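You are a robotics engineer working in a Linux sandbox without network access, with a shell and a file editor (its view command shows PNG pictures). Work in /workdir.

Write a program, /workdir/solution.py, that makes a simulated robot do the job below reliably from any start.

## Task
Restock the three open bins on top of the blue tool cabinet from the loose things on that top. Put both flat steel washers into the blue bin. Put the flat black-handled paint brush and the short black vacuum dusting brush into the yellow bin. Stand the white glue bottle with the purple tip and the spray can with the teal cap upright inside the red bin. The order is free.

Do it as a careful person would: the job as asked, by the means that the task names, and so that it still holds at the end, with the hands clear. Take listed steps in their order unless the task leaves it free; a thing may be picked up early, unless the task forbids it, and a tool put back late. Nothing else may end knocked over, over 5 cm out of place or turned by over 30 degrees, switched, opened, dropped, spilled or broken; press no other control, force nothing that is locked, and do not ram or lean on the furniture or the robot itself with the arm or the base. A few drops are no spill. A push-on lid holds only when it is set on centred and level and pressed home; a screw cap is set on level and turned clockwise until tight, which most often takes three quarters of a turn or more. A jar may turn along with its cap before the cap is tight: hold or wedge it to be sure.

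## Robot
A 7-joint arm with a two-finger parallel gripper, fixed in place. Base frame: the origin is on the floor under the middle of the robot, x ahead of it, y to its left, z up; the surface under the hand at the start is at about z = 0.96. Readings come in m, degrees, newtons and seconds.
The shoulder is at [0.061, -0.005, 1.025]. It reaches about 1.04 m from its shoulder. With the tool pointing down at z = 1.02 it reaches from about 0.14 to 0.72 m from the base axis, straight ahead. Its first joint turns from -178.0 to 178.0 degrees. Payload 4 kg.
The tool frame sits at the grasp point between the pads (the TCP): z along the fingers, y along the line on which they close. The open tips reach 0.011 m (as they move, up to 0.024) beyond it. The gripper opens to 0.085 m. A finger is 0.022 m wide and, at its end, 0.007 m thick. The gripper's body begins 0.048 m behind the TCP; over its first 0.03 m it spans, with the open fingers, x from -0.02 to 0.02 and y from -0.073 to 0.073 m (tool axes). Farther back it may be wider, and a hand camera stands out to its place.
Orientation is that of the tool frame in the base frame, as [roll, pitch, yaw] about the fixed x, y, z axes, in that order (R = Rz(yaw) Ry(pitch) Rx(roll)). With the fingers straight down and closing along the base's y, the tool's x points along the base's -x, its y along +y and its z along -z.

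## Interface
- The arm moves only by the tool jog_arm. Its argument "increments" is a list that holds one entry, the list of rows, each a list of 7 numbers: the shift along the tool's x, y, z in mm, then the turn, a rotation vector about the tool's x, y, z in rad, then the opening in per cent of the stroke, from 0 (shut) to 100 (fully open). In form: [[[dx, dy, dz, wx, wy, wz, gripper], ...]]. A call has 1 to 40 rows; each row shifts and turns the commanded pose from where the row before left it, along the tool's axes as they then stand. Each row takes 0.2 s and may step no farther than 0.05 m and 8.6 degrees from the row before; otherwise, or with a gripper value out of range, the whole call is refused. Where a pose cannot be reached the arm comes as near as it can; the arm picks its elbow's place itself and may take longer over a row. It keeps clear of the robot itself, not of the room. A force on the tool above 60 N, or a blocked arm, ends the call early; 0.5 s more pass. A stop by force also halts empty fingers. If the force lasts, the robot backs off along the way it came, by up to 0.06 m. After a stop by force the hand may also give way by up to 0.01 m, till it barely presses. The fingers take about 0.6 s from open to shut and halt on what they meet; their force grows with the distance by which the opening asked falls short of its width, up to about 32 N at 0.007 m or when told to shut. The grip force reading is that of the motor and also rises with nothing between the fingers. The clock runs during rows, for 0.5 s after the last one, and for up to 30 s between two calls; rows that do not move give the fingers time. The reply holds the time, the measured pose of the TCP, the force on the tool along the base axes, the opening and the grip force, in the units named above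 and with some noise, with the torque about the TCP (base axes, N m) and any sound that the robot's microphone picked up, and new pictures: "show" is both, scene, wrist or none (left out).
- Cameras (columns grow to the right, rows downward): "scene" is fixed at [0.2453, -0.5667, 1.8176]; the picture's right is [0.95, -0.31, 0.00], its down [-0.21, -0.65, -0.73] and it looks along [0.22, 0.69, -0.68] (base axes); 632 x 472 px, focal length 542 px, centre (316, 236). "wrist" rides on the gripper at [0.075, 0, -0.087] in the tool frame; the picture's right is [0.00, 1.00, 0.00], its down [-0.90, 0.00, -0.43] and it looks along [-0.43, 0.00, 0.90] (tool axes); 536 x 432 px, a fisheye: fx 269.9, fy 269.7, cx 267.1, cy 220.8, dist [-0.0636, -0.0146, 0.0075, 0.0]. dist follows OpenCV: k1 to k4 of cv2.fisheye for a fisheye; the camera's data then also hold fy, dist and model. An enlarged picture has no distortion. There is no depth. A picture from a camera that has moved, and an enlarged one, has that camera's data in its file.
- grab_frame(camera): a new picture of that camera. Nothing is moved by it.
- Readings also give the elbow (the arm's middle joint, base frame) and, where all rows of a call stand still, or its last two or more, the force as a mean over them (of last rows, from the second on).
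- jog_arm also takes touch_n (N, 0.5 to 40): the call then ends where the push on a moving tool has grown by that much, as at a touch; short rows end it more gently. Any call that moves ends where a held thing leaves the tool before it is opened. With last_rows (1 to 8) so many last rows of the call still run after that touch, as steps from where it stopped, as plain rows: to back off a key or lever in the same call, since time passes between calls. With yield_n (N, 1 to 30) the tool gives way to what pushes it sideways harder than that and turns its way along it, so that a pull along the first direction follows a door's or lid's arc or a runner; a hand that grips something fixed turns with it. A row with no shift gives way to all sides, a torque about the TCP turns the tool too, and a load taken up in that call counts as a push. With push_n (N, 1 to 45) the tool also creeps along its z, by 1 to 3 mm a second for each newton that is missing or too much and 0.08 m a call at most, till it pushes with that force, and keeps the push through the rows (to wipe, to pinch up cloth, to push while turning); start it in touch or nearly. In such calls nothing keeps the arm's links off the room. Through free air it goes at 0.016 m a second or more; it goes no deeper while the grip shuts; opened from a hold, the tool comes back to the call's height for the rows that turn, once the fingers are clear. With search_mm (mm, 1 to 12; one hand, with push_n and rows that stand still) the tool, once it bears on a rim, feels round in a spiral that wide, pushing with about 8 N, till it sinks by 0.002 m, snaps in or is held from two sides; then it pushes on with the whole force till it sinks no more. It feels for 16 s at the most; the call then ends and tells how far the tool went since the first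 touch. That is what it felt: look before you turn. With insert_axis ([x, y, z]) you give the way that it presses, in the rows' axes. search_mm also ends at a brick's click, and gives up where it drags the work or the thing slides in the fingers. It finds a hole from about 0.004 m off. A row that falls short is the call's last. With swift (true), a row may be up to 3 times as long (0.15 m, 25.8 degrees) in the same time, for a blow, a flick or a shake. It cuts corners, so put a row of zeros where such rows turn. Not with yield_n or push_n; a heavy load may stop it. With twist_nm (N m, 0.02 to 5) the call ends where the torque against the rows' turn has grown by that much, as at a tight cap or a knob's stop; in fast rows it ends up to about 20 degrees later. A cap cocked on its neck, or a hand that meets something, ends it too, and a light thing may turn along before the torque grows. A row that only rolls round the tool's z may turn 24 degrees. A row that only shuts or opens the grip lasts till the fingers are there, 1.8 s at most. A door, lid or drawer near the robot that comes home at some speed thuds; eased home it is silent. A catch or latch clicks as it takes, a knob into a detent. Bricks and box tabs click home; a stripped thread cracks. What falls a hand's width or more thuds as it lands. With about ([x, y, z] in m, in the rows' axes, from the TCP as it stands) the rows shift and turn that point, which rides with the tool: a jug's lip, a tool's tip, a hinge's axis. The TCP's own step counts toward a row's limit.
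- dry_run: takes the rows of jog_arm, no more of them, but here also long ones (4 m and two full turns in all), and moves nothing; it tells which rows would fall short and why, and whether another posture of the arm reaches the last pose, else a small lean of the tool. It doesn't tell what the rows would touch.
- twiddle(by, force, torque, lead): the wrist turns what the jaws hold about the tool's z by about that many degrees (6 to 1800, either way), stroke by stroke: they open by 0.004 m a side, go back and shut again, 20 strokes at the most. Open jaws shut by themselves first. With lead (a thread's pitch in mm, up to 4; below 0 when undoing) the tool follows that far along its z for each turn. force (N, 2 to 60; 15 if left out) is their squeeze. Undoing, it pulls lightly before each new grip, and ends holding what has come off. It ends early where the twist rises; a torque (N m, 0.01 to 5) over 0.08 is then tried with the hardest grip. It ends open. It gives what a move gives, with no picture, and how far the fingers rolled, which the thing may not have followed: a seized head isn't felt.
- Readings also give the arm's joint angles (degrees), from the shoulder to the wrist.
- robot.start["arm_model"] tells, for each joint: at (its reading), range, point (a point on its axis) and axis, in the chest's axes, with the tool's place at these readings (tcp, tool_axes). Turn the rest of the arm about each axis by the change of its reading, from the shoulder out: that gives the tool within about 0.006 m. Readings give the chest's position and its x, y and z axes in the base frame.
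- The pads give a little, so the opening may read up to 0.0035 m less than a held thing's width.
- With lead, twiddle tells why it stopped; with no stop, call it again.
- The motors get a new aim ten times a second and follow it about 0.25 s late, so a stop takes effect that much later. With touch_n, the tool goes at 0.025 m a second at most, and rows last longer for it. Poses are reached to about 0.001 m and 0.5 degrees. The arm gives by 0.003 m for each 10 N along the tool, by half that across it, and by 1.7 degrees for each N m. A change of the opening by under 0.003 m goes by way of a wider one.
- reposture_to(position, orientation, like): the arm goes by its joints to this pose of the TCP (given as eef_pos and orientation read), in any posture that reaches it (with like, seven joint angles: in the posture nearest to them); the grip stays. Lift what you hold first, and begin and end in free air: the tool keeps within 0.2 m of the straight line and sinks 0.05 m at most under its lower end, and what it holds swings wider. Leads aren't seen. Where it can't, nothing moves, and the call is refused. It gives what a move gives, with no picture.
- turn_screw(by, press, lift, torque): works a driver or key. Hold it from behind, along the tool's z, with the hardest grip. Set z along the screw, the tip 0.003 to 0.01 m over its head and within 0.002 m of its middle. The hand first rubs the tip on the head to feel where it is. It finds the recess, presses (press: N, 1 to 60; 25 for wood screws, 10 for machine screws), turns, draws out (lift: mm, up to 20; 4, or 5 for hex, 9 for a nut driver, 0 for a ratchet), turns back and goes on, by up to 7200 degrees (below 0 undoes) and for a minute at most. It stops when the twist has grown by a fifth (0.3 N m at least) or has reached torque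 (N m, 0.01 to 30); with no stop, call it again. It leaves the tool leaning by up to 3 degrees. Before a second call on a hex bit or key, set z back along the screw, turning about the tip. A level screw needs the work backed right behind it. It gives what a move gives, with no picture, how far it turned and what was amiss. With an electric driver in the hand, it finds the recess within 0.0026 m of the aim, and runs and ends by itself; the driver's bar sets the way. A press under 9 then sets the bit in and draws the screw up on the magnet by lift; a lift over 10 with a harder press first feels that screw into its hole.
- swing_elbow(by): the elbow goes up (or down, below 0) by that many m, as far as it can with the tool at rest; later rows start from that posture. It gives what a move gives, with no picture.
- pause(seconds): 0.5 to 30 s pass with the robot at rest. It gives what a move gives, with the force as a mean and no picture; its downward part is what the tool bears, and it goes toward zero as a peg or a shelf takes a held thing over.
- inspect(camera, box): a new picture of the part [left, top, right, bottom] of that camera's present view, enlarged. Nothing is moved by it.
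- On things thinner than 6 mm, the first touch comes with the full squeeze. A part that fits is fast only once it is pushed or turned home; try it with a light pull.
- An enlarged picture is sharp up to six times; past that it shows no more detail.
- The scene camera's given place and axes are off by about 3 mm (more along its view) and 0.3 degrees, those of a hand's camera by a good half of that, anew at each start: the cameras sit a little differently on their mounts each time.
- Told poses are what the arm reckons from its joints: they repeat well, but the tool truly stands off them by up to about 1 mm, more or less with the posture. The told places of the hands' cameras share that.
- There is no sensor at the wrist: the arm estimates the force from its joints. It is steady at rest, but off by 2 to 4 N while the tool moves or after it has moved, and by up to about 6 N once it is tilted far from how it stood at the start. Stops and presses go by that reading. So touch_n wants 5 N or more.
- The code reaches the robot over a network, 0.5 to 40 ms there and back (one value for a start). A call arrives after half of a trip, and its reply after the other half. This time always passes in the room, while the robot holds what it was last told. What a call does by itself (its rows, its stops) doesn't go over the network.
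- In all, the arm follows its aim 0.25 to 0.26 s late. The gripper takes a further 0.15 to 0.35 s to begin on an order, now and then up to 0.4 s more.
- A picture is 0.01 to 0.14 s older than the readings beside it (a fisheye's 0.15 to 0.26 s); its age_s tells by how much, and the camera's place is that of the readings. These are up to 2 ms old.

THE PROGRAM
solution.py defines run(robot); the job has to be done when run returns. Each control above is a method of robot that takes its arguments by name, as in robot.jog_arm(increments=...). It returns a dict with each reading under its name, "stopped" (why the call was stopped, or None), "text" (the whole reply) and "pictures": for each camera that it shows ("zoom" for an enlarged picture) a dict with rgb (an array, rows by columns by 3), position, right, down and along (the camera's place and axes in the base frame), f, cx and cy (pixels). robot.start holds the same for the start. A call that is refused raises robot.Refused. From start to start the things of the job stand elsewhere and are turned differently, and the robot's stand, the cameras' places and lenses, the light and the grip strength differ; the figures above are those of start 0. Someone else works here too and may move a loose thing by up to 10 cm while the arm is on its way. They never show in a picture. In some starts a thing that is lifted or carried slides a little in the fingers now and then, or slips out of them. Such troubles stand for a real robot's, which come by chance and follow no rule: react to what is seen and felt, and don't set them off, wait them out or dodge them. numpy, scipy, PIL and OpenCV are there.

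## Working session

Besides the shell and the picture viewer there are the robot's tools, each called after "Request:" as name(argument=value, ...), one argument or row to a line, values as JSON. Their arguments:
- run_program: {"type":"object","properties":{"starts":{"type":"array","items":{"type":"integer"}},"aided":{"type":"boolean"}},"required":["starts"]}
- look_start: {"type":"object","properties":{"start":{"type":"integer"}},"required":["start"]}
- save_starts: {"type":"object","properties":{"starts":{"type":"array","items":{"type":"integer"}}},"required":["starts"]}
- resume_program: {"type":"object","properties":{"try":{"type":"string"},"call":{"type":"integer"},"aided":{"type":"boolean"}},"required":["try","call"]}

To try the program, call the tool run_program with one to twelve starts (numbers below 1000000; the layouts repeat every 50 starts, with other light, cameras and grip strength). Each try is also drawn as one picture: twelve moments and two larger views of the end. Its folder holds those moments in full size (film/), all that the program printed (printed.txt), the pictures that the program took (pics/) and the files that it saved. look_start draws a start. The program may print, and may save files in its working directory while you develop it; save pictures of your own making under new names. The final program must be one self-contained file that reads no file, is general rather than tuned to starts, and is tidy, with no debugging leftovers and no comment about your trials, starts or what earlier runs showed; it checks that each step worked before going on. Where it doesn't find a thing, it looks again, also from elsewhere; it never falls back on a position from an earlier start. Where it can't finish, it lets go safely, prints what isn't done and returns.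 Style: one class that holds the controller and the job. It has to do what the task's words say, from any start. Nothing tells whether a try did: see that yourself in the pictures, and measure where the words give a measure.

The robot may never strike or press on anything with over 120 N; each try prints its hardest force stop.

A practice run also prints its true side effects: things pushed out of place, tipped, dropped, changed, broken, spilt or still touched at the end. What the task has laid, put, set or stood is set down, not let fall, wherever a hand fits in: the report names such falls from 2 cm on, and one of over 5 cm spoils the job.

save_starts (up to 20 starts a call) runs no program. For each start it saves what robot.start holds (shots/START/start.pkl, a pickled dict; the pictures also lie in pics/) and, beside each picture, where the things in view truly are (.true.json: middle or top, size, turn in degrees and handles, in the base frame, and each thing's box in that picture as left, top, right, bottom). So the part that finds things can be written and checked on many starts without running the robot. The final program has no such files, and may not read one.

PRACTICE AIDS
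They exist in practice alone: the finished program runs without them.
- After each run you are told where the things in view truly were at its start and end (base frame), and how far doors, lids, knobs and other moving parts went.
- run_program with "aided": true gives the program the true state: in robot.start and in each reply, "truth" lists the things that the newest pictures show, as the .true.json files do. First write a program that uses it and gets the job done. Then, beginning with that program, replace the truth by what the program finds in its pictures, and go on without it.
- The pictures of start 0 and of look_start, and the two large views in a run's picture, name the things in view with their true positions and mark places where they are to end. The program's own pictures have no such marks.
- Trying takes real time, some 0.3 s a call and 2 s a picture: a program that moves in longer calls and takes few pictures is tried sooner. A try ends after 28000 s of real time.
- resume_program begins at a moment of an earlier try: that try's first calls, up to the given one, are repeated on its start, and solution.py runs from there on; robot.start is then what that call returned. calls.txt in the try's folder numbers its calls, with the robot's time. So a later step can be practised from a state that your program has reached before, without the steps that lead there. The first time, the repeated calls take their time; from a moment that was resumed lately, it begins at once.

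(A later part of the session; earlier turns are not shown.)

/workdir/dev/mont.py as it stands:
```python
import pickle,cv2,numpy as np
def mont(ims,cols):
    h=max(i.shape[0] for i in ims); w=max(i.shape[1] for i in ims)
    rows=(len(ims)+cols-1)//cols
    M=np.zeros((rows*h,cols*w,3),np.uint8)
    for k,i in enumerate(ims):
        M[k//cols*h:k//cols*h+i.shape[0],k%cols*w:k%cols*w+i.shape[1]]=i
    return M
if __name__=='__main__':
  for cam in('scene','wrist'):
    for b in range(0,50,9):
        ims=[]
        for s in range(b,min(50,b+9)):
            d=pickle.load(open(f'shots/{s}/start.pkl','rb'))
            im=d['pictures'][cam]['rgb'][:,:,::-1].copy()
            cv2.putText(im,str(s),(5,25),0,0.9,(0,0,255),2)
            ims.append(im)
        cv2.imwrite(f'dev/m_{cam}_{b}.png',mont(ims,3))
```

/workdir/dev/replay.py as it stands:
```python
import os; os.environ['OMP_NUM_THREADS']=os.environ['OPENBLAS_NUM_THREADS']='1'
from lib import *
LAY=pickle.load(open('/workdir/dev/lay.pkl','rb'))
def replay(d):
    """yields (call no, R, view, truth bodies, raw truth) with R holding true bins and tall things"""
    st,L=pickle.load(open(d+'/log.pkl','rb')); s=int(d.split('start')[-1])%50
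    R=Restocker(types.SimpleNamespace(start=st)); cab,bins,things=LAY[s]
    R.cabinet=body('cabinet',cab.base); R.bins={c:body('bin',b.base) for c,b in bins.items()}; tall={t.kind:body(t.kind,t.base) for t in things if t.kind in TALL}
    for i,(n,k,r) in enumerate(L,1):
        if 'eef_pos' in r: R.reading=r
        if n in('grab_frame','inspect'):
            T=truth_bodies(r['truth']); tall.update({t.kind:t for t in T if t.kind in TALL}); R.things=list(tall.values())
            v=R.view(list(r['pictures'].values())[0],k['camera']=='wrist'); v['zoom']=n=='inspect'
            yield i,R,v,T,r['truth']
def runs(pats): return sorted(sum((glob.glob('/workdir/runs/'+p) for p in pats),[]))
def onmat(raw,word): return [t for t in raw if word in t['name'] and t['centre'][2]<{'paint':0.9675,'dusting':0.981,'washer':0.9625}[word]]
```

```bash
cd /workdir; cat src/c_look.py src/d_plan.py
```

```text
    def glance(self, camera="wrist"):
        return self.view(self.robot.grab_frame(camera=camera)["pictures"][camera], camera == "wrist")

    def close_up(self, point, radius):
        """An enlarged picture of what is round a point, by the hand's camera."""
        lens = self.robot.start["pictures"]["wrist"]
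        point = apply(tool_pose(self.robot.start) @ np.linalg.inv(self.pose), point[None])[0]
        column, row = project(lens, point)
        half = lens["f"] * np.arctan(radius / np.linalg.norm(point - lens["position"]))
        box = np.clip([column - half, row - half, column + half, row + half],
                      0, lens["rgb"].shape[1::-1] * 2)
        reply = self.robot.inspect(camera="wrist", box=[int(side) for side in box])
        return self.view(reply["pictures"]["zoom"], True)

    def look_from(self, point, height=0.37):
        """Bring the hand's camera straight over a point, leaning the tool out as reach demands."""
        azimuth = np.arctan2(*(point[:2] - self.shoulder[:2])[::-1])
        poses = (ground(*point[:2], azimuth, height) @ turn(y=-np.linspace(0.44, 1.0, 15))
                 @ DOWN @ shift(*-CAMERA))
        self.travel(poses[self.strain(poses).argmin()], STROKE)
        self.unwind(azimuth)

    def bin_of(self, thing):
        """The colour of the bin that a thing is in, if any."""
        middle = apply(thing.base @ thing.rest, skin(thing.solids)).mean(0, keepdims=True)
        for colour, box in self.bins.items():
            if (np.abs(apply(np.linalg.inv(box.base), middle)[0, :2]) < BIN_ROOM).all():
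                return colour
        return None

    def is_in_place(self, thing):
        return self.bin_of(thing) == JOB[thing.kind].bin and not is_fallen(thing)

    def is_done(self, thing):
        """Whether a thing is in its place and was set down there, and did not just fall in."""
        return self.is_in_place(thing) and any(
            other.kind == thing.kind and aside(other.base, thing.base) < 0.02 for other in self.stowed)

    def missing(self, kind):
        return JOB[kind].count - sum(thing.kind == kind for thing in self.things)

    def add_things(self, found):
        """Note those of the sightings that are of things whose place is not known."""
        for thing in found:
            known = [other.base for other in self.things if other.kind == thing.kind]
            if self.missing(thing.kind) and all(aside(thing.base, base) > 0.015 for base in known):
                self.things.append(thing)
                self.note("ADD", thing.kind, thing.base[:3, 3], np.degrees(heading_of(thing.base)))

    def move_bin(self, colour, base):
        """Note a bin's new place, with all that lies in it."""
        box = self.bins[colour]
        inside = [thing for thing in self.things if self.bin_of(thing) == colour]
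        for thing in inside + self.contents[colour]:
            thing.base = shift(*(base - box.base)[:2, 3]) @ thing.base
        box.base = base
        self.note("BIN", colour, base[:2, 3], np.degrees(heading_of(base)))

    def look_for_cabinet(self):
        for azimuth in (0, 0.35, -0.35):
            self.travel(turn(z=azimuth) @ ground(0.48, 0, 0, 0.34) @ turn(y=-0.44) @ DOWN, STROKE)
            self.cabinet = self.find_cabinet([self.glance(), self.glance("scene")])
            if self.cabinet:
                return
        raise RuntimeError("the cabinet is not to be seen")

    def sweep(self, depth):
        """Wide and close views from a row of places across the top, a little different each time."""
        side = 1 if self.pose[1, 3] > self.cabinet.base[1, 3] else -1
        depth, width = self.random.uniform((depth - 0.02, 0.21), (depth + 0.02, 0.26))
        wide, close = [], []
        for y in side * np.linspace(width, -width, 5):
            point = (self.cabinet.base @ shift(depth, y))[:3, 3]
            self.look_from(point)
            wide.append(self.glance())
            close.append(self.close_up(point + (0.03, 0, 0), 0.2))
        return wide + [self.glance("scene")], close

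    def survey(self):
        """Look over the top and into the bins, and from further places while something is missing."""
        if not self.cabinet:
            self.look_for_cabinet()
        self.things = [thing for thing in self.things if thing.kind in FLAT and self.is_done(thing)]
        for row, depth in enumerate((-0.1, 0.06, -0.17)):
            wide, close = self.sweep(depth)
            for colour in BINS:
                if colour not in self.bins:
                    self.bins[colour] = body("bin", self.find_bin(wide, colour)[0])
            for kind in filter(self.missing, JOB):
                self.add_things(self.find_tall(wide, kind, self.cabinet.base, MAT) if kind in TALL else
                                self.distinct(sum((self.find_flat(view, kind) for view in close), [])))
            for colour in BINS if row == 0 else ():
                self.look_into(colour)
            if not any(map(self.missing, JOB)):
                break
        self.guard = {"touch_n": 15} if any(map(self.missing, TALL)) else {}

    def locate_bin(self, views, colour):
        """Note just where a bin is. Its back is the end with neither a cut-out nor a label."""
        base, misfit = self.fit(views, colour, self.bins[colour].base, (0.015, 0.015, 0.1))
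        self.note("refit", colour, misfit)
        if misfit > 0.4:
            base, misfit = min((base, misfit), self.find_bin(views, colour), key=lambda fit: fit[1])
        if misfit > 0.6:
            raise RuntimeError(f"the {colour} bin is not to be seen")
        back = np.mgrid[0.116:0.117, -0.045:0.05:0.015, 0.045:0.12:0.012].reshape(3, -1).T
        ends = [base, base @ turn(z=np.pi)]
        gaps = [self.stray([(view, colour, self.in_sight(view, colour, pose, back)) for view in views],
                           pose) for pose in ends]
        self.note("ends", colour, *gaps)
        self.move_bin(colour, ends[np.argmin(gaps)])

    def look_into(self, colour):
        """Look into a bin from above: note its place, what it held before, and what has come in."""
        middle = self.bins[colour].base[:3, 3]
        self.look_from(middle + self.random.uniform((-0.05, -0.01, 0), (-0.01, 0.01, 0)))
        wide, close = [self.glance(), self.glance("scene")], self.close_up(middle, 0.15)
        self.locate_bin(wide, colour)
        self.look_round(wide)
        for kind in filter(self.missing, JOB):
            self.add_things(self.find_flat(close, kind, colour) if kind in FLAT
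                            else self.find_tall(wide, kind, self.bins[colour].base, (0.13, 0.13)))
        if not any(self.bin_of(thing) == colour for thing in self.things):
            self.contents[colour] = self.find_contents(close, colour)

    def look_round(self, views):
        """Follow the tall things that are seen to have been moved; tell whether any was."""
        moved = False
        for thing in [thing for thing in self.things if thing.kind in TALL]:
            base, misfit = self.fit(views, thing.kind, thing.base, (0.12, 0.12, 0.4), thing.rest, 300)
            before, after = (self.stray(self.marks(views, thing.kind, pose), pose)
                             for pose in (thing.base @ thing.rest, base @ thing.rest))
            self.note("round", thing.kind, before, after, misfit, np.linalg.norm((base - thing.base)[:2, 3]))
            if misfit < 0.4 and after < before - 0.15:
                self.note("MOVED", thing.kind)
                thing.base, moved = base, True
        return moved

    def look_again(self, thing, from_afar=False):
        """A fresh sighting of a thing near its last place, or None."""
        views = [self.glance(), self.glance("scene")]
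        self.look_round(views)
        if thing.kind in TALL:
            found = self.find_tall(views, thing.kind, thing.base, (0.13, 0.13))
        else:
            view = self.close_up(thing.base[:3, 3], 0.14) if from_afar else views[0]
            found = self.find_flat(view, thing.kind, self.bin_of(thing), (thing.base, 0.16))
        found = min(found[:JOB[thing.kind].count], default=None,
                    key=lambda other: aside(other.base, thing.base))
        self.note("again", thing.kind, found and found.base[:3, 3], found and apart(found.base, thing.base))
        return found

    def is_unchanged(self, thing):
        """Whether a thing and the tall ones round it are seen to be still where they were."""
        before = np.array([other.base for other in self.things])
        seen = self.look_again(thing)
        return (seen and apart(seen.base, thing.base) < 0.012
                and np.allclose(before, [other.base for other in self.things]))
    # ---------------------------------------------------------------- planning

    def obstacles(self, without=None):
        """What the hand keeps well clear of, and the low things that it may come close to."""
        things = [thing for thing in self.things + sum(self.contents.values(), [])
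                  if thing is not without]
        high = [thing for thing in things if thing.kind in TALL] + list(self.bins.values())
        return (high + [self.cabinet] if self.cabinet else high,
                [thing for thing in things if thing.kind not in TALL])

    def strain(self, poses):
        """A penalty for tool poses near the end of the arm's reach or of a joint, elbow up."""
        upper, fore, hand = self.links
        x, z = poses[..., :3, 0], poses[..., :3, 2]
        wrist = poses[..., :3, 3] - hand * z - self.shoulder
        span, level = np.linalg.norm(wrist, axis=-1), np.linalg.norm(wrist[..., :2], axis=-1)
        rise = np.arctan2(wrist[..., 2], level) + np.arccos(
            np.clip((upper ** 2 + span ** 2 - fore ** 2) / (2 * upper * span), -1, 1))
        elbow = wrist * (upper * np.cos(rise) / level)[..., None]
        elbow[..., 2] = upper * np.sin(rise)
        forearm = wrist - elbow
        forearm /= np.linalg.norm(forearm, axis=-1, keepdims=True)
        bend = np.arccos(np.clip((forearm * z).sum(-1), -1, 1))
        hinge = np.cross(forearm, z)
        roll = np.arctan2((x * hinge).sum(-1), (x * np.cross(z, hinge)).sum(-1))
        return (over(span, upper + fore - 0.022, 0.005) + over(-span, -0.33, 0.015)
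                + over(bend, 1.9, 0.05) + over(-bend, -0.3, 0.08) + over(abs(roll), 2.45, 0.12)
                + over(-elbow[..., 2], -0.21, 0.02))

    @staticmethod
    def room(poses, opening, bodies, load=None):
        """The clearance of the hand, with a load (points in the tool frame), at each pose."""
        balls = hand_balls(opening)
        middles = apply(poses, balls[:, :3])
        above_mat = middles[..., 2] - TOP + FAR * (balls[:, 2] > -0.015)
        room = (np.minimum(distance(middles, bodies), above_mat) - balls[:, 3]).min(-1)
        return room if load is None else np.minimum(room, distance(apply(poses, load), bodies).min(-1))

    @staticmethod
    def crowding(room, wanted):
        return over(-room, -wanted, wanted / 2) + over(-room, -wanted / 4, 0.001)

    @staticmethod
    def grips(kind, spin, pitch, roll, at):
        """Tool poses that grip a thing, in its ground frame. With a pitch the camera goes up."""
        width = JOB[kind].width
        if "brush" in kind:
            spin = np.pi * np.round(spin / np.pi)
        height, depth = {"spray can": (0.117, 0.011),
                         "glue bottle": (0.1415, 0.013),
                         "dusting brush": (0.018, 0.012)}.get(kind, (0, 0))
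        low_corner = 0 if depth else np.clip(0.03 * pitch, -0.009, 0.009)
        grips = (shift(at, 0, height) @ turn(z=spin) @ turn(y=-pitch) @ turn(x=roll) @ DOWN
                 @ shift(low_corner, 0, depth - tip_reach(width)))
        lowest = apply(grips, tip_corners(width))[..., 2].min(-1)
        return shift(z=np.maximum((0.003 if depth else 0) - lowest, 0)) @ grips

    def pick_cost(self, thing, grips):
        """The cost of coming down to each grip and of lifting the thing."""
        high, low = self.obstacles(without=thing)
        opening, poses = JOB[thing.kind].come, (thing.base @ grips)[:, None]
        way = poses @ shift(z=-HOVER * np.array([0, 0.4, 1]))
        lifted = shift(z=np.array([0.03, 0.15])) @ poses
        way = np.concatenate([way, lifted[:, :1]], 1)
        return (self.crowding(self.room(way, opening, high).min(1), 0.016)
                + 0.5 * self.crowding(self.room(poses[:, 0], opening, low) + 0.002, 0.008)
                + self.strain(way).max(1) + self.strain(lifted[:, 1]))

    def placings(self, thing, grips, choices):
        """For grips and choices within PLACING: poses over the bin, poses in it, and their cost."""
        x, y, yaw, lean_x, lean_y, gap, gate_x, gate_y, gate_lean = choices.T
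        job, is_tall = JOB[thing.kind], thing.kind in TALL
        target = self.bins[job.bin].base
        if is_tall:
            lean_x = lean_y = gap = gate_x = gate_y = gate_lean = 0 * x
        held = np.linalg.inv(grips)
        load = apply(held @ thing.rest, skin(thing.solids))
        spot = lean(lean_x, lean_y) @ turn(z=yaw - heading_of(grips)) @ grips
        spot[:, :3, 3] = apply(target, np.column_stack([x, y, 0 * x])) - 0.015 * spot[:, :3, 2]
        lowest = np.minimum(apply(spot, load)[..., 2].min(-1),
                            apply(spot, tip_corners(job.width))[..., 2].min(-1))
        spot = shift(z=TOP + BIN_FLOOR + gap - lowest) @ spot
        outward = target[:2, 3] / np.linalg.norm(target[:2, 3])
        gate = lean(*np.outer(outward, gate_lean)) @ spot
        gate[:, :3, 3] = spot[:, :3, 3] + np.column_stack([gate_x, gate_y, 0 * x + 0.145])
        way = np.concatenate([spot[:, None], between(shift(z=NEAR) @ spot, gate, 5)], 1)
        high, low = self.obstacles(without=thing)
        lies = spot @ held
        cost = (self.crowding(self.room(way, job.go, high, load[:, None]).min(1), 0.012)
                + 0.3 * self.crowding(self.room(spot, job.go, low, load) + 0.004, 0.01)
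                + self.strain(way).max(1)
                + over(lies[:, 2, 3], TOP + BIN_FLOOR, 0.012) + (1 - lies[:, 2, 2]) * 5
                + (gate_x ** 2 + gate_y ** 2) * 30 + gate_lean ** 2 + 0.1 * yaw ** 2)
        others = [other.base for other in self.things
                  if other is not thing and self.bin_of(other) == job.bin]
        if is_tall:
            cost += self.crowding(distance(apply(spot, load), high).min(-1), 0.024)
            if not others:
                far_end = np.sign(target[:2, 0] @ outward)
                depth = far_end * (np.linalg.inv(target) @ lies)[:, 0, 3]
                cost += over(-depth, -0.045, 0.01)
        elif thing.kind == "washer" and others:
            cost += over(0.04, aside(lies, others[0]), 0.02)
        return gate, spot, cost

    def plan_grip(self, thing):
        """The grip that suits both the thing's place and its bin best, and its cost."""
        def cost(tries):
            grips = self.grips(thing.kind, *tries[:, :4].T)
            pitch, roll, at = tries[:, 1:4].T
            return (self.pick_cost(thing, grips) + self.placings(thing, grips, tries[:, 4:])[2]
                    + 1.5 * pitch ** 2 + (roll / 0.5) ** 2 + (at / 0.05) ** 2)

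        job = JOB[thing.kind]
        spin = -heading_of(thing.base)
        low = np.r_[spin - np.pi, job.pitch[0], -job.roll, job.span, PLACING[0]]
        high = np.r_[spin + np.pi, job.pitch[1], job.roll, 0, PLACING[1]]
        axis = wrap(2 * heading_of(self.bins[job.bin].base)) / 2
        seeds = [(spin, pitch, 0, job.span / 3, x, 0, axis, 0, 0, 0, 0, 0, 0.15)
                 for pitch in np.clip((0, 0.25, 0.5), *job.pitch) for x in (-0.045, 0, 0.045)]
        best, cost = self.minimise(cost, low, high, 1200, 22, 170, seeds)
        self.note("plan", thing.kind, best.round(3).tolist(), round(cost, 2))
        return self.grips(thing.kind, *best[:4]), best[4:], cost

    def plan_drag(self, thing):
        """Where shut fingers press on a lying thing, and the shift that draws it into the open."""
        def touches(tries):
            at, yaw, pitch, roll = tries[:, :4].T
            corner = shift(np.clip(0.1 * pitch, -0.011, 0.011), np.clip(0.05 * roll, -0.007, 0.007))
            return (thing.base @ top @ shift(at) @ turn(z=yaw + spin)
                    @ turn(y=-pitch) @ turn(x=-roll) @ DOWN @ corner @ shift(z=-tip_reach(0)))

        def cost(tries):
            at, yaw, pitch, roll, x, y, grip_spin, grip_at = tries.T
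            moves = shift(*np.linspace([0 * x, 0 * y], [x, y], 6, axis=-1))
            way = moves @ touches(tries)[:, None]
            way = np.concatenate([way, way[:, [0, -1]] @ shift(z=-HOVER / 2),
                                  way[:, [0, -1]] @ shift(z=-HOVER)], 1)
            room = distance(apply(moves, outside), high + low).min(-1)
            if is_fallen(thing):
                grips = (thing.rest @ self.grips(thing.kind, 0, np.pi / 2, 0, 0)
                         @ turn(z=np.pi * np.round(grip_spin / np.pi)))
            else:
                grips = self.grips(thing.kind, grip_spin, 0.3 * job.pitch[1], 0, grip_at)
            return (self.crowding(self.room(way, 0, high).min(1), 0.014) + self.strain(way).max(1)
                    + over(np.minimum(room[:, 0], 0.01), room.min(1), 0.004)
                    + 3 * self.pick_cost(thing, np.linalg.inv(thing.base) @ moves[:, -1] @ thing.base @ grips)
                    + over(-abs(pitch), -0.25, 0.25) + pitch ** 2 + 4 * roll ** 2 + 0.1 * yaw ** 2
                    + (x ** 2 + y ** 2) * 30 + (at ** 2 + grip_at ** 2) * 200)

        job, spin = JOB[thing.kind], -heading_of(thing.base)
        top = shift(-0.03, 0, 2 * TALL[thing.kind]) if is_fallen(thing) else shift(z=FLAT[thing.kind].top)
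        high, low = self.obstacles(without=thing)
        outside = apply(thing.base @ thing.rest, skin(thing.solids))
        best, cost = self.minimise(cost, (job.span, -2.4, -0.9, -0.5, -0.2, -0.2, spin - np.pi, job.span),
                                   (-job.span / 2, 2.4, 0.9, 0.5, 0.1, 0.2, spin + np.pi, 0), 2000, 22, 170)
        self.note("drag", thing.kind, best, cost)
        return touches(best[None])[0], shift(*best[4:6]), cost

    def plan_raise(self, thing):
        """The frames through which a fallen thing is tipped up on its foot, a grip, and the cost."""
        def grips(pitch):
            return self.grips(thing.kind, np.pi * (pitch < 0), pitch, 0, 0)

        def arcs(tries):
            swing, x, y = np.linspace(0, tries[:, 1:].T, 7, axis=-1)
            return (thing.base @ shift(x - MIDDLE, y) @ turn(z=swing)
                    @ turn(y=-np.linspace(0, np.pi / 2, 7)) @ shift(MIDDLE) @ thing.rest)

        def cost(tries):
            pitch, swing, x, y = tries.T
            frames = arcs(tries)
            way = frames @ grips(pitch)[:, None]
            way = np.concatenate([way, way[:, [0, -1]] @ shift(z=-HOVER / 2),
                                  way[:, [0, -1]] @ shift(z=-HOVER)], 1)
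            room = distance(apply(frames, skin(thing.solids)), high + low).min(-1)
            return (self.crowding(self.room(way, job.come, high).min(1), 0.012) + self.strain(way).max(1)
                    + over(np.minimum(room[:, 0], 0.01), room.min(1), 0.004) + over(0.05, room[:, -1], 0.03)
                    + over(0.9, abs(pitch), 0.1) + swing ** 2 + (x ** 2 + y ** 2) * 100)

        job = JOB[thing.kind]
        high, low = self.obstacles(without=thing)
        best, cost = self.minimise(cost, (-1.4, -3, -0.12, -0.12), (1.4, 3, 0.12, 0.12))
        self.note("raise", thing.kind, best, cost)
        return arcs(best[None])[0], grips(best[0]), cost

    def plan_way(self, goal, opening):
        """Waypoints (place, lean and yaw) on which the hand and its load get to the goal freely."""
        def ways(tries):
            points = np.tile(ends[[0, 0, 1, 1]], (len(tries), 1, 1))
            detour = tries.reshape(-1, 2, 4)
            points[:, 1:3, :3] += detour[..., :3]
            points[:, 1:3, 3:5] += detour[..., 3:] * outward
            return points

        def trouble(tries, steps=7):
            points = ways(tries)
            share = (np.arange(steps)[:, None] + 1) / steps
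            poses = to_pose(points[:, :-1, None] + share * np.diff(points, axis=1)[:, :, None])
            poses = poses.reshape(len(tries), -1, 4, 4)
            gone = np.linalg.norm(poses[..., None, :3, 3] - ends[:, :3], axis=-1)
            wanted = np.minimum((at_ends + 0.1 * np.maximum(gone - 0.04, 0)).min(-1), 0.025)
            cost = over(wanted - self.room(poses, opening, high, load), 0.001, 0.004)
            cost += np.maximum(self.strain(poses) - strained * (gone[..., 0] < 0.1), 0)
            if load is not None:
                height = apply(poses, load)[..., 2].min(-1) - TOP
                away = np.linalg.norm(poses[..., None, :2, 3] - ends[:, :2], axis=-1).min(-1)
                cost += over(np.minimum(2 * away, 0.06), height, 0.015)
                for colour in set(BINS) - {JOB[self.held.kind].bin}:
                    local = apply(np.linalg.inv(self.bins[colour].base), poses[..., :3, 3])
                    cost += 0.5 * (np.abs(local[..., :2]) - 0.015 < BIN_ROOM).all(-1)
                if self.held.kind in TALL:
                    cost += over(1 - (poses @ self.held.base)[..., 2, 2], 0.002, 0.02)
            return cost.max(1)

        def cost(tries):
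            steps = np.diff(ways(tries), axis=1)[..., :5] * (1, 1, 1, 0.2, 0.2)
            return trouble(tries) + np.linalg.norm(steps, axis=-1).sum(1)

        high = self.obstacles()[0]
        load = apply(self.held.base @ self.held.rest, skin(self.held.solids)) if self.held else None
        ends = np.array([self.here(), to_vector(goal)])
        at_ends = self.room(to_pose(ends), opening, high, load)
        strained = self.strain(self.pose)
        outward = ends[:, :2] / np.linalg.norm(ends[:, :2], axis=1, keepdims=True)
        seeds = np.array([np.column_stack([np.zeros((2, 2)), np.maximum(level - ends[:, 2], 0),
                                           [leaning] * 2]).ravel()
                          for level in (TOP, *np.arange(1.1, 1.34, 0.03)) for leaning in (0, 0.2)])
        best = seeds[cost(seeds).argmin()]
        if trouble(best[None], 25)[0] > 0.05:
            best, _ = self.minimise(cost, (-0.15, -0.15, 0, -0.3) * 2, (0.1, 0.15, 0.25, 0.6) * 2,
                                    150, 12, 60, seeds)
        self.note("way", best.round(3).tolist(), trouble(best[None], 25)[0].round(2))
        if trouble(best[None], 25)[0] > 6:
            raise RuntimeError("there is no free way for the hand")
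        return ways(best[None])[0, 1:]
```

```bash
cd /workdir; cat src/e_move.py src/f_job.py; cat dev/tail_log.py dev/tail_fall.py
```

```text
    # ---------------------------------------------------------------- moving

    def here(self):
        """The commanded place, lean and yaw, the yaw counted as the last joint is wound."""
        vector = to_vector(self.aim)
        wound = np.radians(self.reading["joint angles"][6]) + np.arctan2(vector[1], vector[0])
        vector[5] = wound + wrap(vector[5] - wound)
        return vector

    def holds(self, kind):
        """Whether the fingers squeeze something as wide as a thing of this kind."""
        return (JOB[kind].least < self.reading["gripper_width"] and self.reading["finger_force"] > 1.5
                and "left the tool" not in (self.reading["stopped"] or ""))

    def jog(self, poses, **options):
        """Go through poses, one to a row; tell whether the tool has got to the last."""
        poses = np.array([self.aim, *poses])
        steps = np.linalg.inv(poses[:-1]) @ poses[1:]
        rows = np.column_stack([1000 * steps[:, :3, 3],
                                Rotation.from_matrix(steps[:, :3, :3]).as_rotvec(),
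                                np.full(len(steps), 100 * self.opening / STROKE)])
        self.reading = self.robot.jog_arm(increments=[rows.tolist()], **options)
        arrived = not self.reading["stopped"] and apart(poses[-1], self.pose) < 0.008
        way = np.concatenate(between(poses[:-1], poses[1:], 12))
        self.aim = poses[-1] if arrived else way[apart(way, self.pose).argmin()]
        if not arrived and apart(self.aim, self.pose) > 0.003:
            self.aim = self.pose
        if self.held and not self.holds(self.held.kind):
            kind, self.held = self.held.kind, None
            raise RuntimeError(f"the {kind} slipped out of the fingers")
        if self.held and "heard: pop" in self.reading["text"]:
            raise RuntimeError("a cap came off")
        return arrived

    def follow(self, waypoints, pace, **options):
        """Go through waypoints by steps of the pace; tell whether the last one was reached."""
        points = [self.here()]
        for waypoint in waypoints:
            way = waypoint - points[-1]
            swing = np.hypot(np.linalg.norm(way[3:5]), way[5]) / min(0.11, 4 * pace)
            count = int(np.ceil(max(np.linalg.norm(way[:3]) / pace, swing) - 0.01))
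            points += [*np.linspace(points[-1], waypoint, count + 1)[1:]]
        poses = to_pose(np.array(points[1:] + points[-1:] * 2))
        return all(self.jog(poses[first:first + 40], **options) for first in range(0, len(poses), 40))

    def slide(self, *poses, pace=0.015, **options):
        """Go along short straight lines that are known to be free."""
        waypoints = to_vector(np.array(poses))
        waypoints[:, 5] = self.here()[5] + wrap(waypoints[:, 5] - self.here()[5])
        return self.follow(waypoints, pace, **options)

    def travel(self, goal, opening):
        """Go to a pose by a free way, with the fingers at this opening."""
        for _ in range(3):
            self.aim = self.pose
            waypoints = self.plan_way(goal, max(opening, self.reading["gripper_width"]))
            self.opening = opening
            if self.follow(waypoints, 0.028 if self.held else 0.04, **self.guard):
                return
            if self.reading["stopped"] or np.linalg.norm(self.reading["force"]) > 12:
                self.slide(shift(z=0.02) @ self.pose)
                break
            self.reading = self.robot.swing_elbow(by=0.3)
        raise RuntimeError("the arm did not get where it was sent")

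    def unwind(self, azimuth):
        """Bring the arm back into one plane, before its drifting elbow winds a joint to its stop."""
        if abs(self.reading["joint angles"][2]) > 35:
            with suppress(self.robot.Refused):
                self.reading = self.robot.reposture_to(
                    position=self.reading["eef_pos"], orientation=self.reading["orientation"],
                    like=[-float(np.degrees(azimuth)), 15, 0, 60, 0, 80, 0])

    def touch_down(self, goal):
        """Sink to a pose, or a little below it, until the tool or its load bears on something."""
        for _ in range(4):
            before = self.pose[2, 3]
            self.slide(shift(z=-0.005) @ goal, pace=0.0015, touch_n=6)
            if self.pose[2, 3] < goal[2, 3] + 0.001 or before - self.pose[2, 3] < 0.0015:
                return
            self.slide(shift(z=0.001) @ self.aim)

    def set_fingers(self, opening):
        self.opening = opening
        self.jog([self.aim] * 3)

    # ---------------------------------------------------------------- the job

    def approach(self, thing):
        """Bring the open fingers round a thing that is seen to be still there; give the plan."""
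        doubted = False
        for attempt in range(8):
            self.look_from(thing.base[:3, 3])
            seen = self.look_again(thing, from_afar=True)
            if not seen:
                raise RuntimeError(f"the {thing.kind} is not where it was")
            trusted = doubted and apart(seen.base, thing.base) < 0.008
            off_centre = aside(seen.base, thing.base) > 0.03
            thing.base, thing.rest, doubted = seen.base, seen.rest, False
            if off_centre:
                continue
            if is_fallen(thing):
                if self.stand_up(thing, 6) or (attempt < 4 and self.drag(thing)) or self.stand_up(thing, 30):
                    continue
                raise RuntimeError(f"the hand has no room to stand the {thing.kind} up")
            grip, choice, cost = self.plan_grip(thing)
            tight = cost > 8 or self.pick_cost(thing, grip[None])[0] > 1.5
            if tight and attempt < 5 and thing.kind in FLAT and self.drag(thing):
                continue
            if cost > 30:
                if self.is_in_place(thing):
                    self.stowed.append(thing)
                raise RuntimeError(f"the hand has no room for the {thing.kind}")
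            goal = thing.base @ grip
            self.travel(goal @ shift(z=-HOVER), JOB[thing.kind].come)
            if ((trusted or self.is_unchanged(thing))
                    and self.slide(shift(z=0.005) @ goal, pace=0.005, touch_n=8)
                    and (trusted or self.is_unchanged(thing))):
                return grip, choice
            self.note("DOUBT", thing.kind)
            self.slide(goal @ shift(z=-HOVER))
            doubted = True
        raise RuntimeError(f"the fingers do not get round the {thing.kind}")

    def stand_up(self, thing, limit):
        """Tip a fallen thing up, if that costs no more than the limit; tell whether it was tried."""
        frames, grip, cost = self.plan_raise(thing)
        if cost > limit:
            return False
        poses, opening = frames @ grip, JOB[thing.kind].come
        self.travel(poses[0] @ shift(z=-HOVER), opening)
        if self.slide(poses[0], pace=0.005, touch_n=8):
            self.set_fingers(0)
            if self.holds(thing.kind) and self.slide(*shift(z=0.004) @ poses[1:], pace=0.01):
                self.touch_down(poses[-1])
                thing.base, thing.rest = frames[-1], np.eye(4)
            self.set_fingers(opening)
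        self.slide(self.aim @ shift(z=-HOVER))
        return True

    def drag(self, thing):
        """Draw a lying thing out of a tight place under the fingertips; tell whether that was tried."""
        touch, move, cost = self.plan_drag(thing)
        if cost > 30 or np.linalg.norm(move[:2, 3]) < 0.006:
            return False
        self.travel(touch @ shift(z=-HOVER), 0)
        if self.slide(shift(z=0.005) @ touch, pace=0.005, touch_n=8):
            self.touch_down(touch)
            self.slide(shift(z=-0.001) @ self.aim, shift(z=-0.001) @ move @ self.aim, pace=0.004)
            thing.base = move @ thing.base
        self.slide(self.aim @ shift(z=-HOVER))
        return True

    def pick(self, thing, grip):
        job, goal = JOB[thing.kind], thing.base @ grip
        if thing.kind in ("washer", "paint brush"):
            self.touch_down(shift(z=-0.001) @ goal)
            self.slide(shift(z=-0.0008) @ self.aim)
        else:
            self.slide(goal, pace=0.005, touch_n=8)
        for opening in job.squeeze:
            self.set_fingers(opening)
        if not self.holds(thing.kind) or self.reading["gripper_width"] > job.width + 0.007:
            self.set_fingers(job.come)
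            self.slide(goal @ shift(z=-HOVER))
            raise RuntimeError(f"the grip on the {thing.kind} failed")
        self.things = [other for other in self.things if other is not thing]
        self.held = body(thing.kind, np.linalg.inv(grip), thing.rest)
        self.held.origin = goal
        self.slide(shift(z=LIFT) @ goal, pace=0.006)
        if self.sag() > 0.01:
            raise RuntimeError(f"the {thing.kind} slid in the fingers")

    def sag(self):
        """How far the can, if it is held, has slid down in the fingers: its cap then looks smaller."""
        if self.held.kind != "spray can":
            return 0
        view, sags = self.glance(), np.arange(0, 0.06, 0.001)
        cap = apply(self.pose @ self.held.base @ shift(z=-sags), ring(0.033, 0.171))
        seen = (colour_mask(view, "teal").sum(0) > 5).sum()
        self.note("sag", seen, sags[np.abs(np.ptp(project(view, cap)[0], axis=1) - seen).argmin()])
        return sags[np.abs(np.ptp(project(view, cap)[0], axis=1) - seen).argmin()]

    def place(self, thing, grip, choice):
        def placings(tries):
            return self.placings(thing, np.tile(grip, (len(tries), 1, 1)), tries)

        job = JOB[thing.kind]
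        for _ in range(4):
            choice, cost = self.minimise(lambda tries: placings(tries)[2], *PLACING, 300, 12, 100,
                                         [choice])
            (gate,), (spot,), _ = placings(choice[None])
            self.note("placing", choice, cost)
            self.travel(gate, self.opening)
            if thing.kind in TALL and self.look_round([self.glance(), self.glance("scene")]):
                continue
            near = shift(z=NEAR) @ spot
            if self.slide(near, pace=0.005, touch_n=8):
                self.touch_down(shift(z=-choice[5]) @ spot)
            elif self.pose[2, 3] - self.sag() > spot[2, 3] + 0.01:
                self.slide(gate)
                continue
            self.held = None
            self.set_fingers(job.go)
            self.slide(max(near, self.aim, key=lambda pose: pose[2, 3]), gate, pace=0.012)
            return
        raise RuntimeError(f"the {thing.kind} does not go into the {job.bin} bin")

    def stow(self, thing):
        colour = JOB[thing.kind].bin
        grip, choice = self.approach(thing)
        self.pick(thing, grip)
        self.place(thing, grip, choice)
        known = len(self.things)
        self.look_into(colour)
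        arrived = [other for other in self.things[known:] if other.kind == thing.kind]
        if not arrived:
            raise RuntimeError(f"the {thing.kind} is not to be seen in the {colour} bin")
        self.stowed.append(arrived[0])

    def put_back(self):
        """Set what is in the hand down where it was taken, or failing that on what is below it.

        The can is set down firmly: that presses its cap home again if it has come off.
        """
        kind = self.held.kind
        with suppress(RuntimeError):
            self.travel(shift(z=LIFT) @ self.held.origin, self.opening)
        if self.held:
            self.held = None
            self.slide(shift(z=TOP - self.aim[2, 3]) @ self.aim, pace=0.002,
                       touch_n=25 if kind == "spray can" else 7)
            self.set_fingers(JOB[kind].come)
            self.slide(self.aim @ shift(z=-HOVER))

    def work(self, failures):
        """See where everything is and stow it, first what has given the least trouble."""
        self.survey()
        while todo := [thing for thing in self.things if not self.is_done(thing)
                       and failures[thing.kind] < ATTEMPTS * JOB[thing.kind].count]:
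            thing = min(todo, key=lambda thing: (failures[thing.kind] // 3, list(JOB).index(thing.kind)))
            failures[thing.kind] += 1
            self.stow(thing)
        for kind in filter(self.missing, JOB):
            if failures[kind] < ATTEMPTS * JOB[kind].count:
                failures[kind] += JOB[kind].count
                raise RuntimeError(f"a {kind} is not to be seen")

    def run(self):
        failures = dict.fromkeys(JOB, 0)
        for _ in range(4 * ATTEMPTS):
            try:
                self.work(failures)
                break
            except (RuntimeError, self.robot.Refused) as trouble:
                print(f"Looking again: {trouble}.")
                self.note("TROUBLE", trouble)
            with suppress(RuntimeError, self.robot.Refused):
                if self.held:
                    self.put_back()
        with suppress(RuntimeError, self.robot.Refused):
            if self.cabinet:
                self.look_from((self.cabinet.base @ shift(-0.15))[:3, 3], 0.42)
        for kind, job in JOB.items():
            done = sum(thing.kind == kind and self.is_in_place(thing) for thing in self.things)
            if done < job.count:
                print(f"Not done: {job.count - done} {kind} for the {job.bin} bin.")


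def run(robot):
    Restocker(robot).run()


import pickle as _pickle, time as _time, traceback as _tb
NAMES={'black dusting brush attachment':'dusting brush','black-handled paint brush':'paint brush','contact cleaner can':'spray can','glue bottle':'glue bottle','parts bin':'bin','washer':'washer','toothbrush':'toothbrush'}
def truth_bodies(things):
    out=[]
    for t in things:
        k=NAMES.get(t['name'])
        if not k: continue
        c=t.get('centre',t.get('top')); yaw=np.radians(t['yaw'])
        if k=='dusting brush': b=body(k,ground(c[0],c[1],yaw+np.radians(87))@shift(0,0.0145),lying(0.018,-1.9))
        elif k=='toothbrush': b=body(k,ground(c[0],c[1],yaw,0.004),solids=[(0,0,0.0085,0.095,0.0075,0.0085,0)])
        else: b=body(k,ground(c[0],c[1],yaw+np.pi/2))
        if not any(o.kind==k and np.linalg.norm(o.base[:2,3]-b.base[:2,3])<0.005 for o in out): out.append(b)
    return out
class Spy:
    def __init__(s,robot):
        s._r=robot; s.start=robot.start; s.Refused=robot.Refused; s.f=open('notes.txt','w'); s.log=[]; s.truth=[]; s.n=0
    def __getattr__(s,name):
        def call(**kw):
            r=getattr(s._r,name)(**kw); s.n+=1
            s.log.append((name,kw,r))
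            if r.get('truth'): s.truth=r['truth']
            if 'eef_pos' in r:
                o={k:v for k,v in kw.items() if k!='increments'}
                print(f"#{s.n}",name,len(kw['increments'][0]) if 'increments' in kw else '',o or '','t',r['clock'],r['eef_pos'],r['orientation'],'F',r['force'],'w',r['gripper_width'],r['finger_force'],'q',[round(v) for v in r['joint angles']],r['stopped'] or '',[l for l in r['text'].split('\n') if 'heard' in l or 'short' in l] or '',file=s.f,flush=True)
            else: print(f"#{s.n}",name,kw,file=s.f,flush=True)
            return r
        return call
class Logged(Restocker):
    def note(s,*w):
        print('   ',f'[{_time.process_time():.0f}]',*[round(float(x),3) if isinstance(x,(float,np.floating)) else x.round(3).tolist() if isinstance(x,np.ndarray) else x for x in w],file=s.robot.f,flush=True)
def run(robot):
    spy=Spy(robot)
    try: Dev(spy).run()
    except Exception: _tb.print_exc(); _tb.print_exc(file=spy.f)
    finally:
        spy.f.flush(); _pickle.dump((dict(robot.start),[(n,k,dict(r)) for n,k,r in spy.log]),open('log.pkl','wb'))
Dev=Logged


class Dev(Logged):
    def run(s):
        s.survey()
        rng=np.random.default_rng(int(s.robot.start['pictures']['scene']['rgb'].sum()))
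        kind=KIND
        try:
            if kind=='glue bottle': s.stow([t for t in s.things if t.kind=='spray can'][0])
            th=[t for t in s.things if t.kind==kind][0]
            grip,_=s.approach(th); s.pick(th,grip)
            hi,lo=s.obstacles(); A=rng.uniform(-np.pi,np.pi,60); F=ground(*th.base[:2,3],0)
            room=distance(apply(F@turn(z=A)@lying(0.05),skin(th.solids)),hi).min(-1)
            inside=(abs((np.linalg.inv(s.cabinet.base)@F@turn(z=A)@shift(0.17))[:,:2,3])<MAT).all(1)
            G=shift(z=0.035)@F@turn(z=A)@turn(y=0.6)@turn(z=-A)@turn(z=heading_of(th.base))@grip
            k=np.argmax(np.minimum(room,0.005)+np.minimum(s.room(G,STROKE,hi),0.005)-0.01*np.maximum(s.strain(G),1)+inside)
            s.slide(G[k]); s.held=None; s.set_fingers(STROKE); s.slide(shift(z=0.1)@s.aim)
            print('toppled toward',round(np.degrees(A[k])))
        except RuntimeError as e: print('preamble',e)
        real=s.is_done; s.is_done=lambda t: t.kind!=kind or real(t)
        for _ in range(3):
            try: s.work(dict.fromkeys(JOB,0)); break
            except RuntimeError as e:
                print(e)
                if s.held: s.put_back()
KIND='spray can'
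```

```bash
cd /workdir; sed -n 325,368p src/a_head.py; sed -n 1,60p src/b_see.py; ls runs | tail -8
```

```text
    """The rest of a shape whose z runs along the ground frame's x at this height."""
    return shift(z=height) @ turn(x=roll) @ turn(y=np.pi / 2)


def outlines(kind, on_mat):
    """For each way that a flat thing can lie: its rest, and its outline as seen from above.

    An outline is a list of (line, shade). The thing is on the left of each line, and the shade
    tells how much brighter it is there. In a bin it is not brightness but greyness that counts.
    """
    circle = ring(1, 0, 24)[[*range(24), 0], :2]
    if kind == "washer":
        return [(np.eye(4), [(0.012 * circle, 1), (0.0065 * circle[::-1], 1.5)])]
    if kind == "paint brush":
        side = np.array([(0.029, 0.02), (0.021, 0.012), (0.008, 0.0065), (-0.01, 0.0065),
                         (-0.06, 0.009), (-0.083, 0.0065)])
        inner, edge, outer = ([*half, *half[::-1] * (1, -1)]
                              for half in (side + (0, by) for by in (-0.002, 0, 0.0015)))
        ferrule = [(0.057, -0.021), (0.057, 0.021), (0.0305, 0.021), (0.0305, -0.021), (0.057, -0.021)]
        bristles = [(0.057, -0.021), (0.092, -0.022), (0.092, 0.022), (0.057, 0.021)]
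        return [(np.eye(4), [(outer, -0.4), (inner, 0.4), (ferrule, 1), (bristles, 0.7)] if on_mat
                 else [([*edge, *bristles, edge[0]], 1)])]
    tube = [(0.016, 0.0145), (-0.055, 0.0135), (-0.055, -0.0135), (0.016, -0.0145)]
    arc = circle[[*range(16, 24), *range(9)]] * (0.021, 0.027)
    dark = -1 if on_mat else 1
    return [(lying(0.018, roll), [(tube, dark), (arc + (0.039, 0.0155 * np.sin(roll)), 0.6 * dark)])
            for roll in (-1.9, 1.9, np.pi)]


def stencil(outline):
    """An outline as weighted points, x + iy: on its edge with their normals, and inside it."""
    grid = np.mgrid[-0.09:0.1:0.004, -0.046:0.05:0.004].reshape(2, -1).T
    edge, normals, tones = [], [], np.zeros(len(grid))
    for line, shade in outline:
        inside = [cv2.pointPolygonTest(np.float32(line), point, True) > 0.001 for point in grid]
        line = along(line, 0.002) @ (1, 1j)
        edge += [*(line[1:] + line[:-1]) / 2]
        normals += [*1j * np.diff(line) * shade]
        tones[inside] += shade * np.sign((line[:-1].conj() @ line[1:]).imag)
    return SimpleNamespace(edge=np.array(edge), normals=normals / np.abs(normals).sum(),
                           fill=grid[tones != 0] @ (1, 1j),
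                           tones=tones[tones != 0] / np.abs(tones).sum())


class Restocker:
    """Finds the things, plans grips and ways that keep clear, and does and checks the job."""

    def __init__(self, robot):
        self.robot = robot
        self.reading = robot.start
        self.aim = self.pose
        self.opening = STROKE
        self.random = np.random.default_rng(0)
        model = robot.start["arm_model"]
        joints = np.array(model["point"])
        self.shoulder = robot.start["chest position"] + np.r_[joints[0, :2], joints[1, 2]]
        self.links = np.linalg.norm(np.diff([*joints[[1, 3, 5]], model["tcp"]], axis=0), axis=1)
        self.cabinet = None
        self.bins = {}
        self.contents = {colour: [] for colour in BINS}     # what lay in the bins beforehand
        self.things = []                                    # the things of the job, as last seen
        self.stowed = []                                    # those seen in place after setting down
        self.held = None
        self.guard = {}                                     # options that make travel wary

    def minimise(self, cost, low, high, first=600, rounds=10, batch=150, seeds=()):
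        """Search a box of parameters for the least cost, in ever finer steps round the best."""
        low, high = np.array(low, float), np.array(high, float)
        share = self.random.beta(1.5, 1.5, (first, len(low)))
        tried = np.vstack([*seeds, low + share * (high - low)])
        costs = cost(tried)
        for spread, keep in zip(np.geomspace(0.12, 0.003, rounds), np.geomspace(20, 3, rounds)):
            best = np.argsort(costs)[:round(keep)]
            steps = self.random.normal(0, spread, (batch, len(low))) * (high - low)
            steps *= self.random.random(steps.shape) < max(0.35, 2.5 / len(low))
            fresh = np.clip(tried[self.random.choice(best, batch)] + steps, low, high)
            tried, costs = np.vstack([tried[best], fresh]), np.r_[costs[best], cost(fresh)]
        return tried[costs.argmin()], costs.min()

    # ---------------------------------------------------------------- seeing

    def view(self, picture, on_hand):
        """A picture with its colours and the pixels that the arm or the lens's rim hides."""
        view = dict(picture, on_hand=on_hand)
        view["hsv"] = cv2.cvtColor(cv2.GaussianBlur(view["rgb"], (0, 0), 0.7), cv2.COLOR_RGB2HSV)
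        hidden = np.zeros(view["rgb"].shape[:2], np.uint8)
        if view.get("model") == "fisheye":
            hidden[:] = 1
            cv2.circle(hidden, (round(view["cx"]), round(view["cy"])), round(0.97 * view["f"]), 0, -1)
        balls = hand_balls(self.reading["gripper_width"])
        forearm = apply(self.pose, np.array([(0, 0, -self.links[2]), (0, 0, -0.2)]))
        arm = along([self.shoulder - (0, 0, 0.3), self.shoulder, self.reading["elbow"], *forearm], 0.03)
        for middle, radius in [*zip(apply(self.pose, balls[:, :3]), balls[:, 3] + 0.003),
                               *((point, 0.075) for point in arm)]:
            ray = middle - view["position"]
            if ray @ view["along"] > 0.03:
                across = np.linalg.svd(ray[None])[2][1:]
                edge = np.column_stack(project(view, middle + ring(radius, 0)[:, :2] @ across))
                cv2.fillConvexPoly(hidden, cv2.convexHull(edge.round().astype(np.int32)), 1)
        return dict(view, hidden=hidden > 0)

    @staticmethod
    def beyond(view, colour, points):
        """By how many pixels points lie outside a colour (inside: below 0; hidden: not a number)."""
027_start124
027_start125
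028_start124
028_start125
029_start126
029_start127
029_start128
029_start129
```

```bash
cd /workdir; ls runs/029_start129 | head; grep -n -E "raise|drag|again|BIN|lying|tall|TROUBLE" runs/029_start129/notes.txt | cut -c1-200 | head -50
```

```text
calls.txt
film
film.png
log.pkl
notes.txt
pics
printed.txt
solution.py
29:    [3] tall spray can 0.229
31:    [4] tall glue bottle 0.156
59:    [11] BIN red [0.699, -0.198] -10.747
69:    [11] BIN blue [0.706, 0.031] -0.203
79:    [11] BIN yellow [0.706, 0.251] -0.332
89:    [12] tall spray can 0.098
90:    [12] again spray can [0.489, -0.256, 0.96] 0.002
98:    [14] tall spray can 0.141
99:    [14] again spray can [0.488, -0.256, 0.96] 0.001
105:    [14] tall spray can 0.158
106:    [14] again spray can [0.489, -0.255, 0.96] 0.001
137:    [15] tall spray can 1.408
138:    [15] lying spray can 0.398
140:    [15] tall glue bottle 0.115
149:    [16] BIN red [0.698, -0.197] -10.856
159:    [16] BIN blue [0.707, 0.031] -0.396
169:    [16] BIN yellow [0.706, 0.251] -0.326
179:    [17] tall spray can 1.402
180:    [17] lying spray can 0.255
181:    [17] again spray can [0.546, -0.185, 0.96] 0.004
182:    [18] raise spray can [-1.244, -0.317, 0.07, 0.029] 4.346
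198:    [18] tall spray can 1.697
199:    [19] lying spray can 1.502
200:    [19] again spray can None None
223:    [19] tall spray can 1.535
224:    [20] lying spray can 1.497
225:    [20] tall glue bottle 0.103
235:    [20] BIN red [0.532, -0.193] 41.257
237:    [20] tall spray can 1.663
238:    [21] lying spray can 1.314
246:    [21] BIN blue [0.704, 0.034] -1.677
248:    [21] tall spray can 1.764
249:    [21] lying spray can 1.912
257:    [21] BIN yellow [0.706, 0.251] -0.395
259:    [21] tall spray can 1.724
260:    [21] lying spray can 1.691
283:    [22] tall spray can 1.854
284:    [22] lying spray can 1.441
307:    [23] tall spray can 1.323
308:    [23] lying spray can 1.462
331:    [24] tall spray can 1.475
332:    [24] lying spray can 1.333
333:    [24] tall glue bottle 0.15
342:    [24] BIN red [0.531, -0.194] 40.395
344:    [25] tall spray can 1.761
345:    [25] lying spray can 1.684
353:    [25] BIN blue [0.704, 0.035] -2.267
355:    [25] tall spray can 1.791
356:    [25] lying spray can 1.874
364:    [25] BIN yellow [0.706, 0.251] -0.451
```

```bash
cd /workdir; sed -n 172,197p runs/029_start129/notes.txt | cut -c1-220; cat dev/ov.py | head -30
```

```text
    [16] contents yellow 108.0 26.0 20.0 188.0
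    [16] way [0.0, 0.0, 0.0, 0.0, 0.0, 0.0, 0.0, 0.0] 0.0
#77 jog_arm 13  t 81.7 [0.5156, -0.1755, 1.2183] [-179.7, -25.3, -20.8] F [0.3, -0.5, 0.4] w 0.0852 0.1 q [-23, 6, -2, 73, 0, 75, 1]  
#78 grab_frame {'camera': 'wrist'}
#79 grab_frame {'camera': 'scene'}
    [16] round spray can 0.051 0.037 0.242 0.002
    [17] round glue bottle 0.024 0.015 0.074 0.003
    [17] tall spray can 1.402
    [17] lying spray can 0.255
    [17] again spray can [0.546, -0.185, 0.96] 0.004
    [18] raise spray can [-1.244, -0.317, 0.07, 0.029] 4.346
    [18] way [0.0, 0.0, 0.0, 0.0, 0.0, 0.0, 0.0, 0.0] 0.0
#80 jog_arm 17  t 87.5 [0.5593, -0.1369, 1.0555] [180.0, -18.8, -104.8] F [0.6, -0.6, 1.8] w 0.0852 0.1 q [0, 30, 8, 67, 15, 86, -99]  
#81 jog_arm 14 {'touch_n': 8} t 90.8 [0.554, -0.1559, 0.9989] [179.9, -18.8, -104.7] F [-0.2, 0.2, 1.4] w 0.0852 0.0 q [-2, 32, 8, 75, 15, 76, -100]  
#82 jog_arm 3  t 96.8 [0.5541, -0.156, 1.0003] [179.8, -18.8, -104.4] F [0.1, 0.1, 3.4] w 0.0696 24.5 q [-2, 32, 8, 75, 15, 76, -100]  
#83 jog_arm 40  t 105.3 [0.4982, -0.2241, 1.0853] [179.3, 67.0, -123.0] F [1.9, 0.5, 3.0] w 0.0688 25.0 q [-63, 40, -8, 78, -54, 97, -57]  
#84 jog_arm 4  t 106.6 [0.4926, -0.2287, 1.0831] [178.1, 71.3, -124.6] F [0.6, -1.3, 2.0] w 0.0688 24.1 q [-65, 42, -9, 79, -56, 99, -55]  
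#85 jog_arm 8 {'touch_n': 6} t 107.9 [0.4922, -0.2284, 1.0828] [176.8, 71.4, -125.7] F [-2.1, -0.7, 1.6] w 0.0688 24.8 q [-65, 42, -9, 79, -56, 99, -55] stopped in row 4: the force on the tool changed by as much as was a
#86 jog_arm 3  t 109.5 [0.4934, -0.2276, 1.0827] [179.4, 71.4, -123.2] F [0.3, 0.2, -0.7] w 0.0852 0.0 q [-65, 42, -9, 79, -56, 98, -54]  
#87 jog_arm 6  t 111.2 [0.4621, -0.2763, 1.102] [179.5, 71.2, -123.3] F [1.1, -3.4, 1.8] w 0.0852 0.1 q [-69, 44, -8, 70, -54, 106, -57]  
    [18] way [0.0, 0.0, 0.028, 0.2, 0.0, 0.0, 0.0, 0.2] 0.0
#88 jog_arm 25  t 116.7 [0.468, -0.2076, 1.2195] [179.8, -25.3, -27.0] F [-0.1, 0.6, 0.4] w 0.0852 0.1 q [-50, 3, -24, 77, 2, 75, -2]  ['heard: thud, thud, thud, thud']
#89 grab_frame {'camera': 'wrist'}
#90 grab_frame {'camera': 'scene'}
    [18] round spray can 0.999 0.7 1.7 0.144
    [18] round glue bottle 0.009 0.007 0.058 0.002
# ov.py run scale cols calls...  : pictures with colour masks and true outlines
from replay import *
from mont import mont
d=runs([sys.argv[1]])[0]; sc=float(sys.argv[2]); cols=int(sys.argv[3]); want=[int(a) for a in sys.argv[4:]]
ims=[]
for i,R,v,T,raw in replay(d):
    if i not in want: continue
    a=v['rgb'].copy(); m=np.zeros_like(a)
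    for c,col in dict(white=(200,200,200),red=(255,0,0),yellow=(255,255,0),blue=(0,0,255),teal=(0,255,200),purple=(255,0,255)).items(): m[colour_mask(v,c)]=col
    m[v['hidden']]=m[v['hidden']]//3+(0,60,0)
    for nm,t in [*R.bins.items(),*[(t.kind,t) for t in R.things]]:
        for c,parts in coloured_parts(nm).items():
            for x,y in zip(*project(v,apply(t.base,np.vstack(parts)[::3]))):
                if abs(x)<2000 and abs(y)<2000: cv2.circle(m,(int(x),int(y)),1,(0,255,0),-1)
    for im in (a,m): ims.append(cv2.resize(im[...,::-1],None,fx=sc,fy=sc,interpolation=cv2.INTER_AREA))
cv2.imwrite('/workdir/dev/v.png',mont(ims,cols))
```

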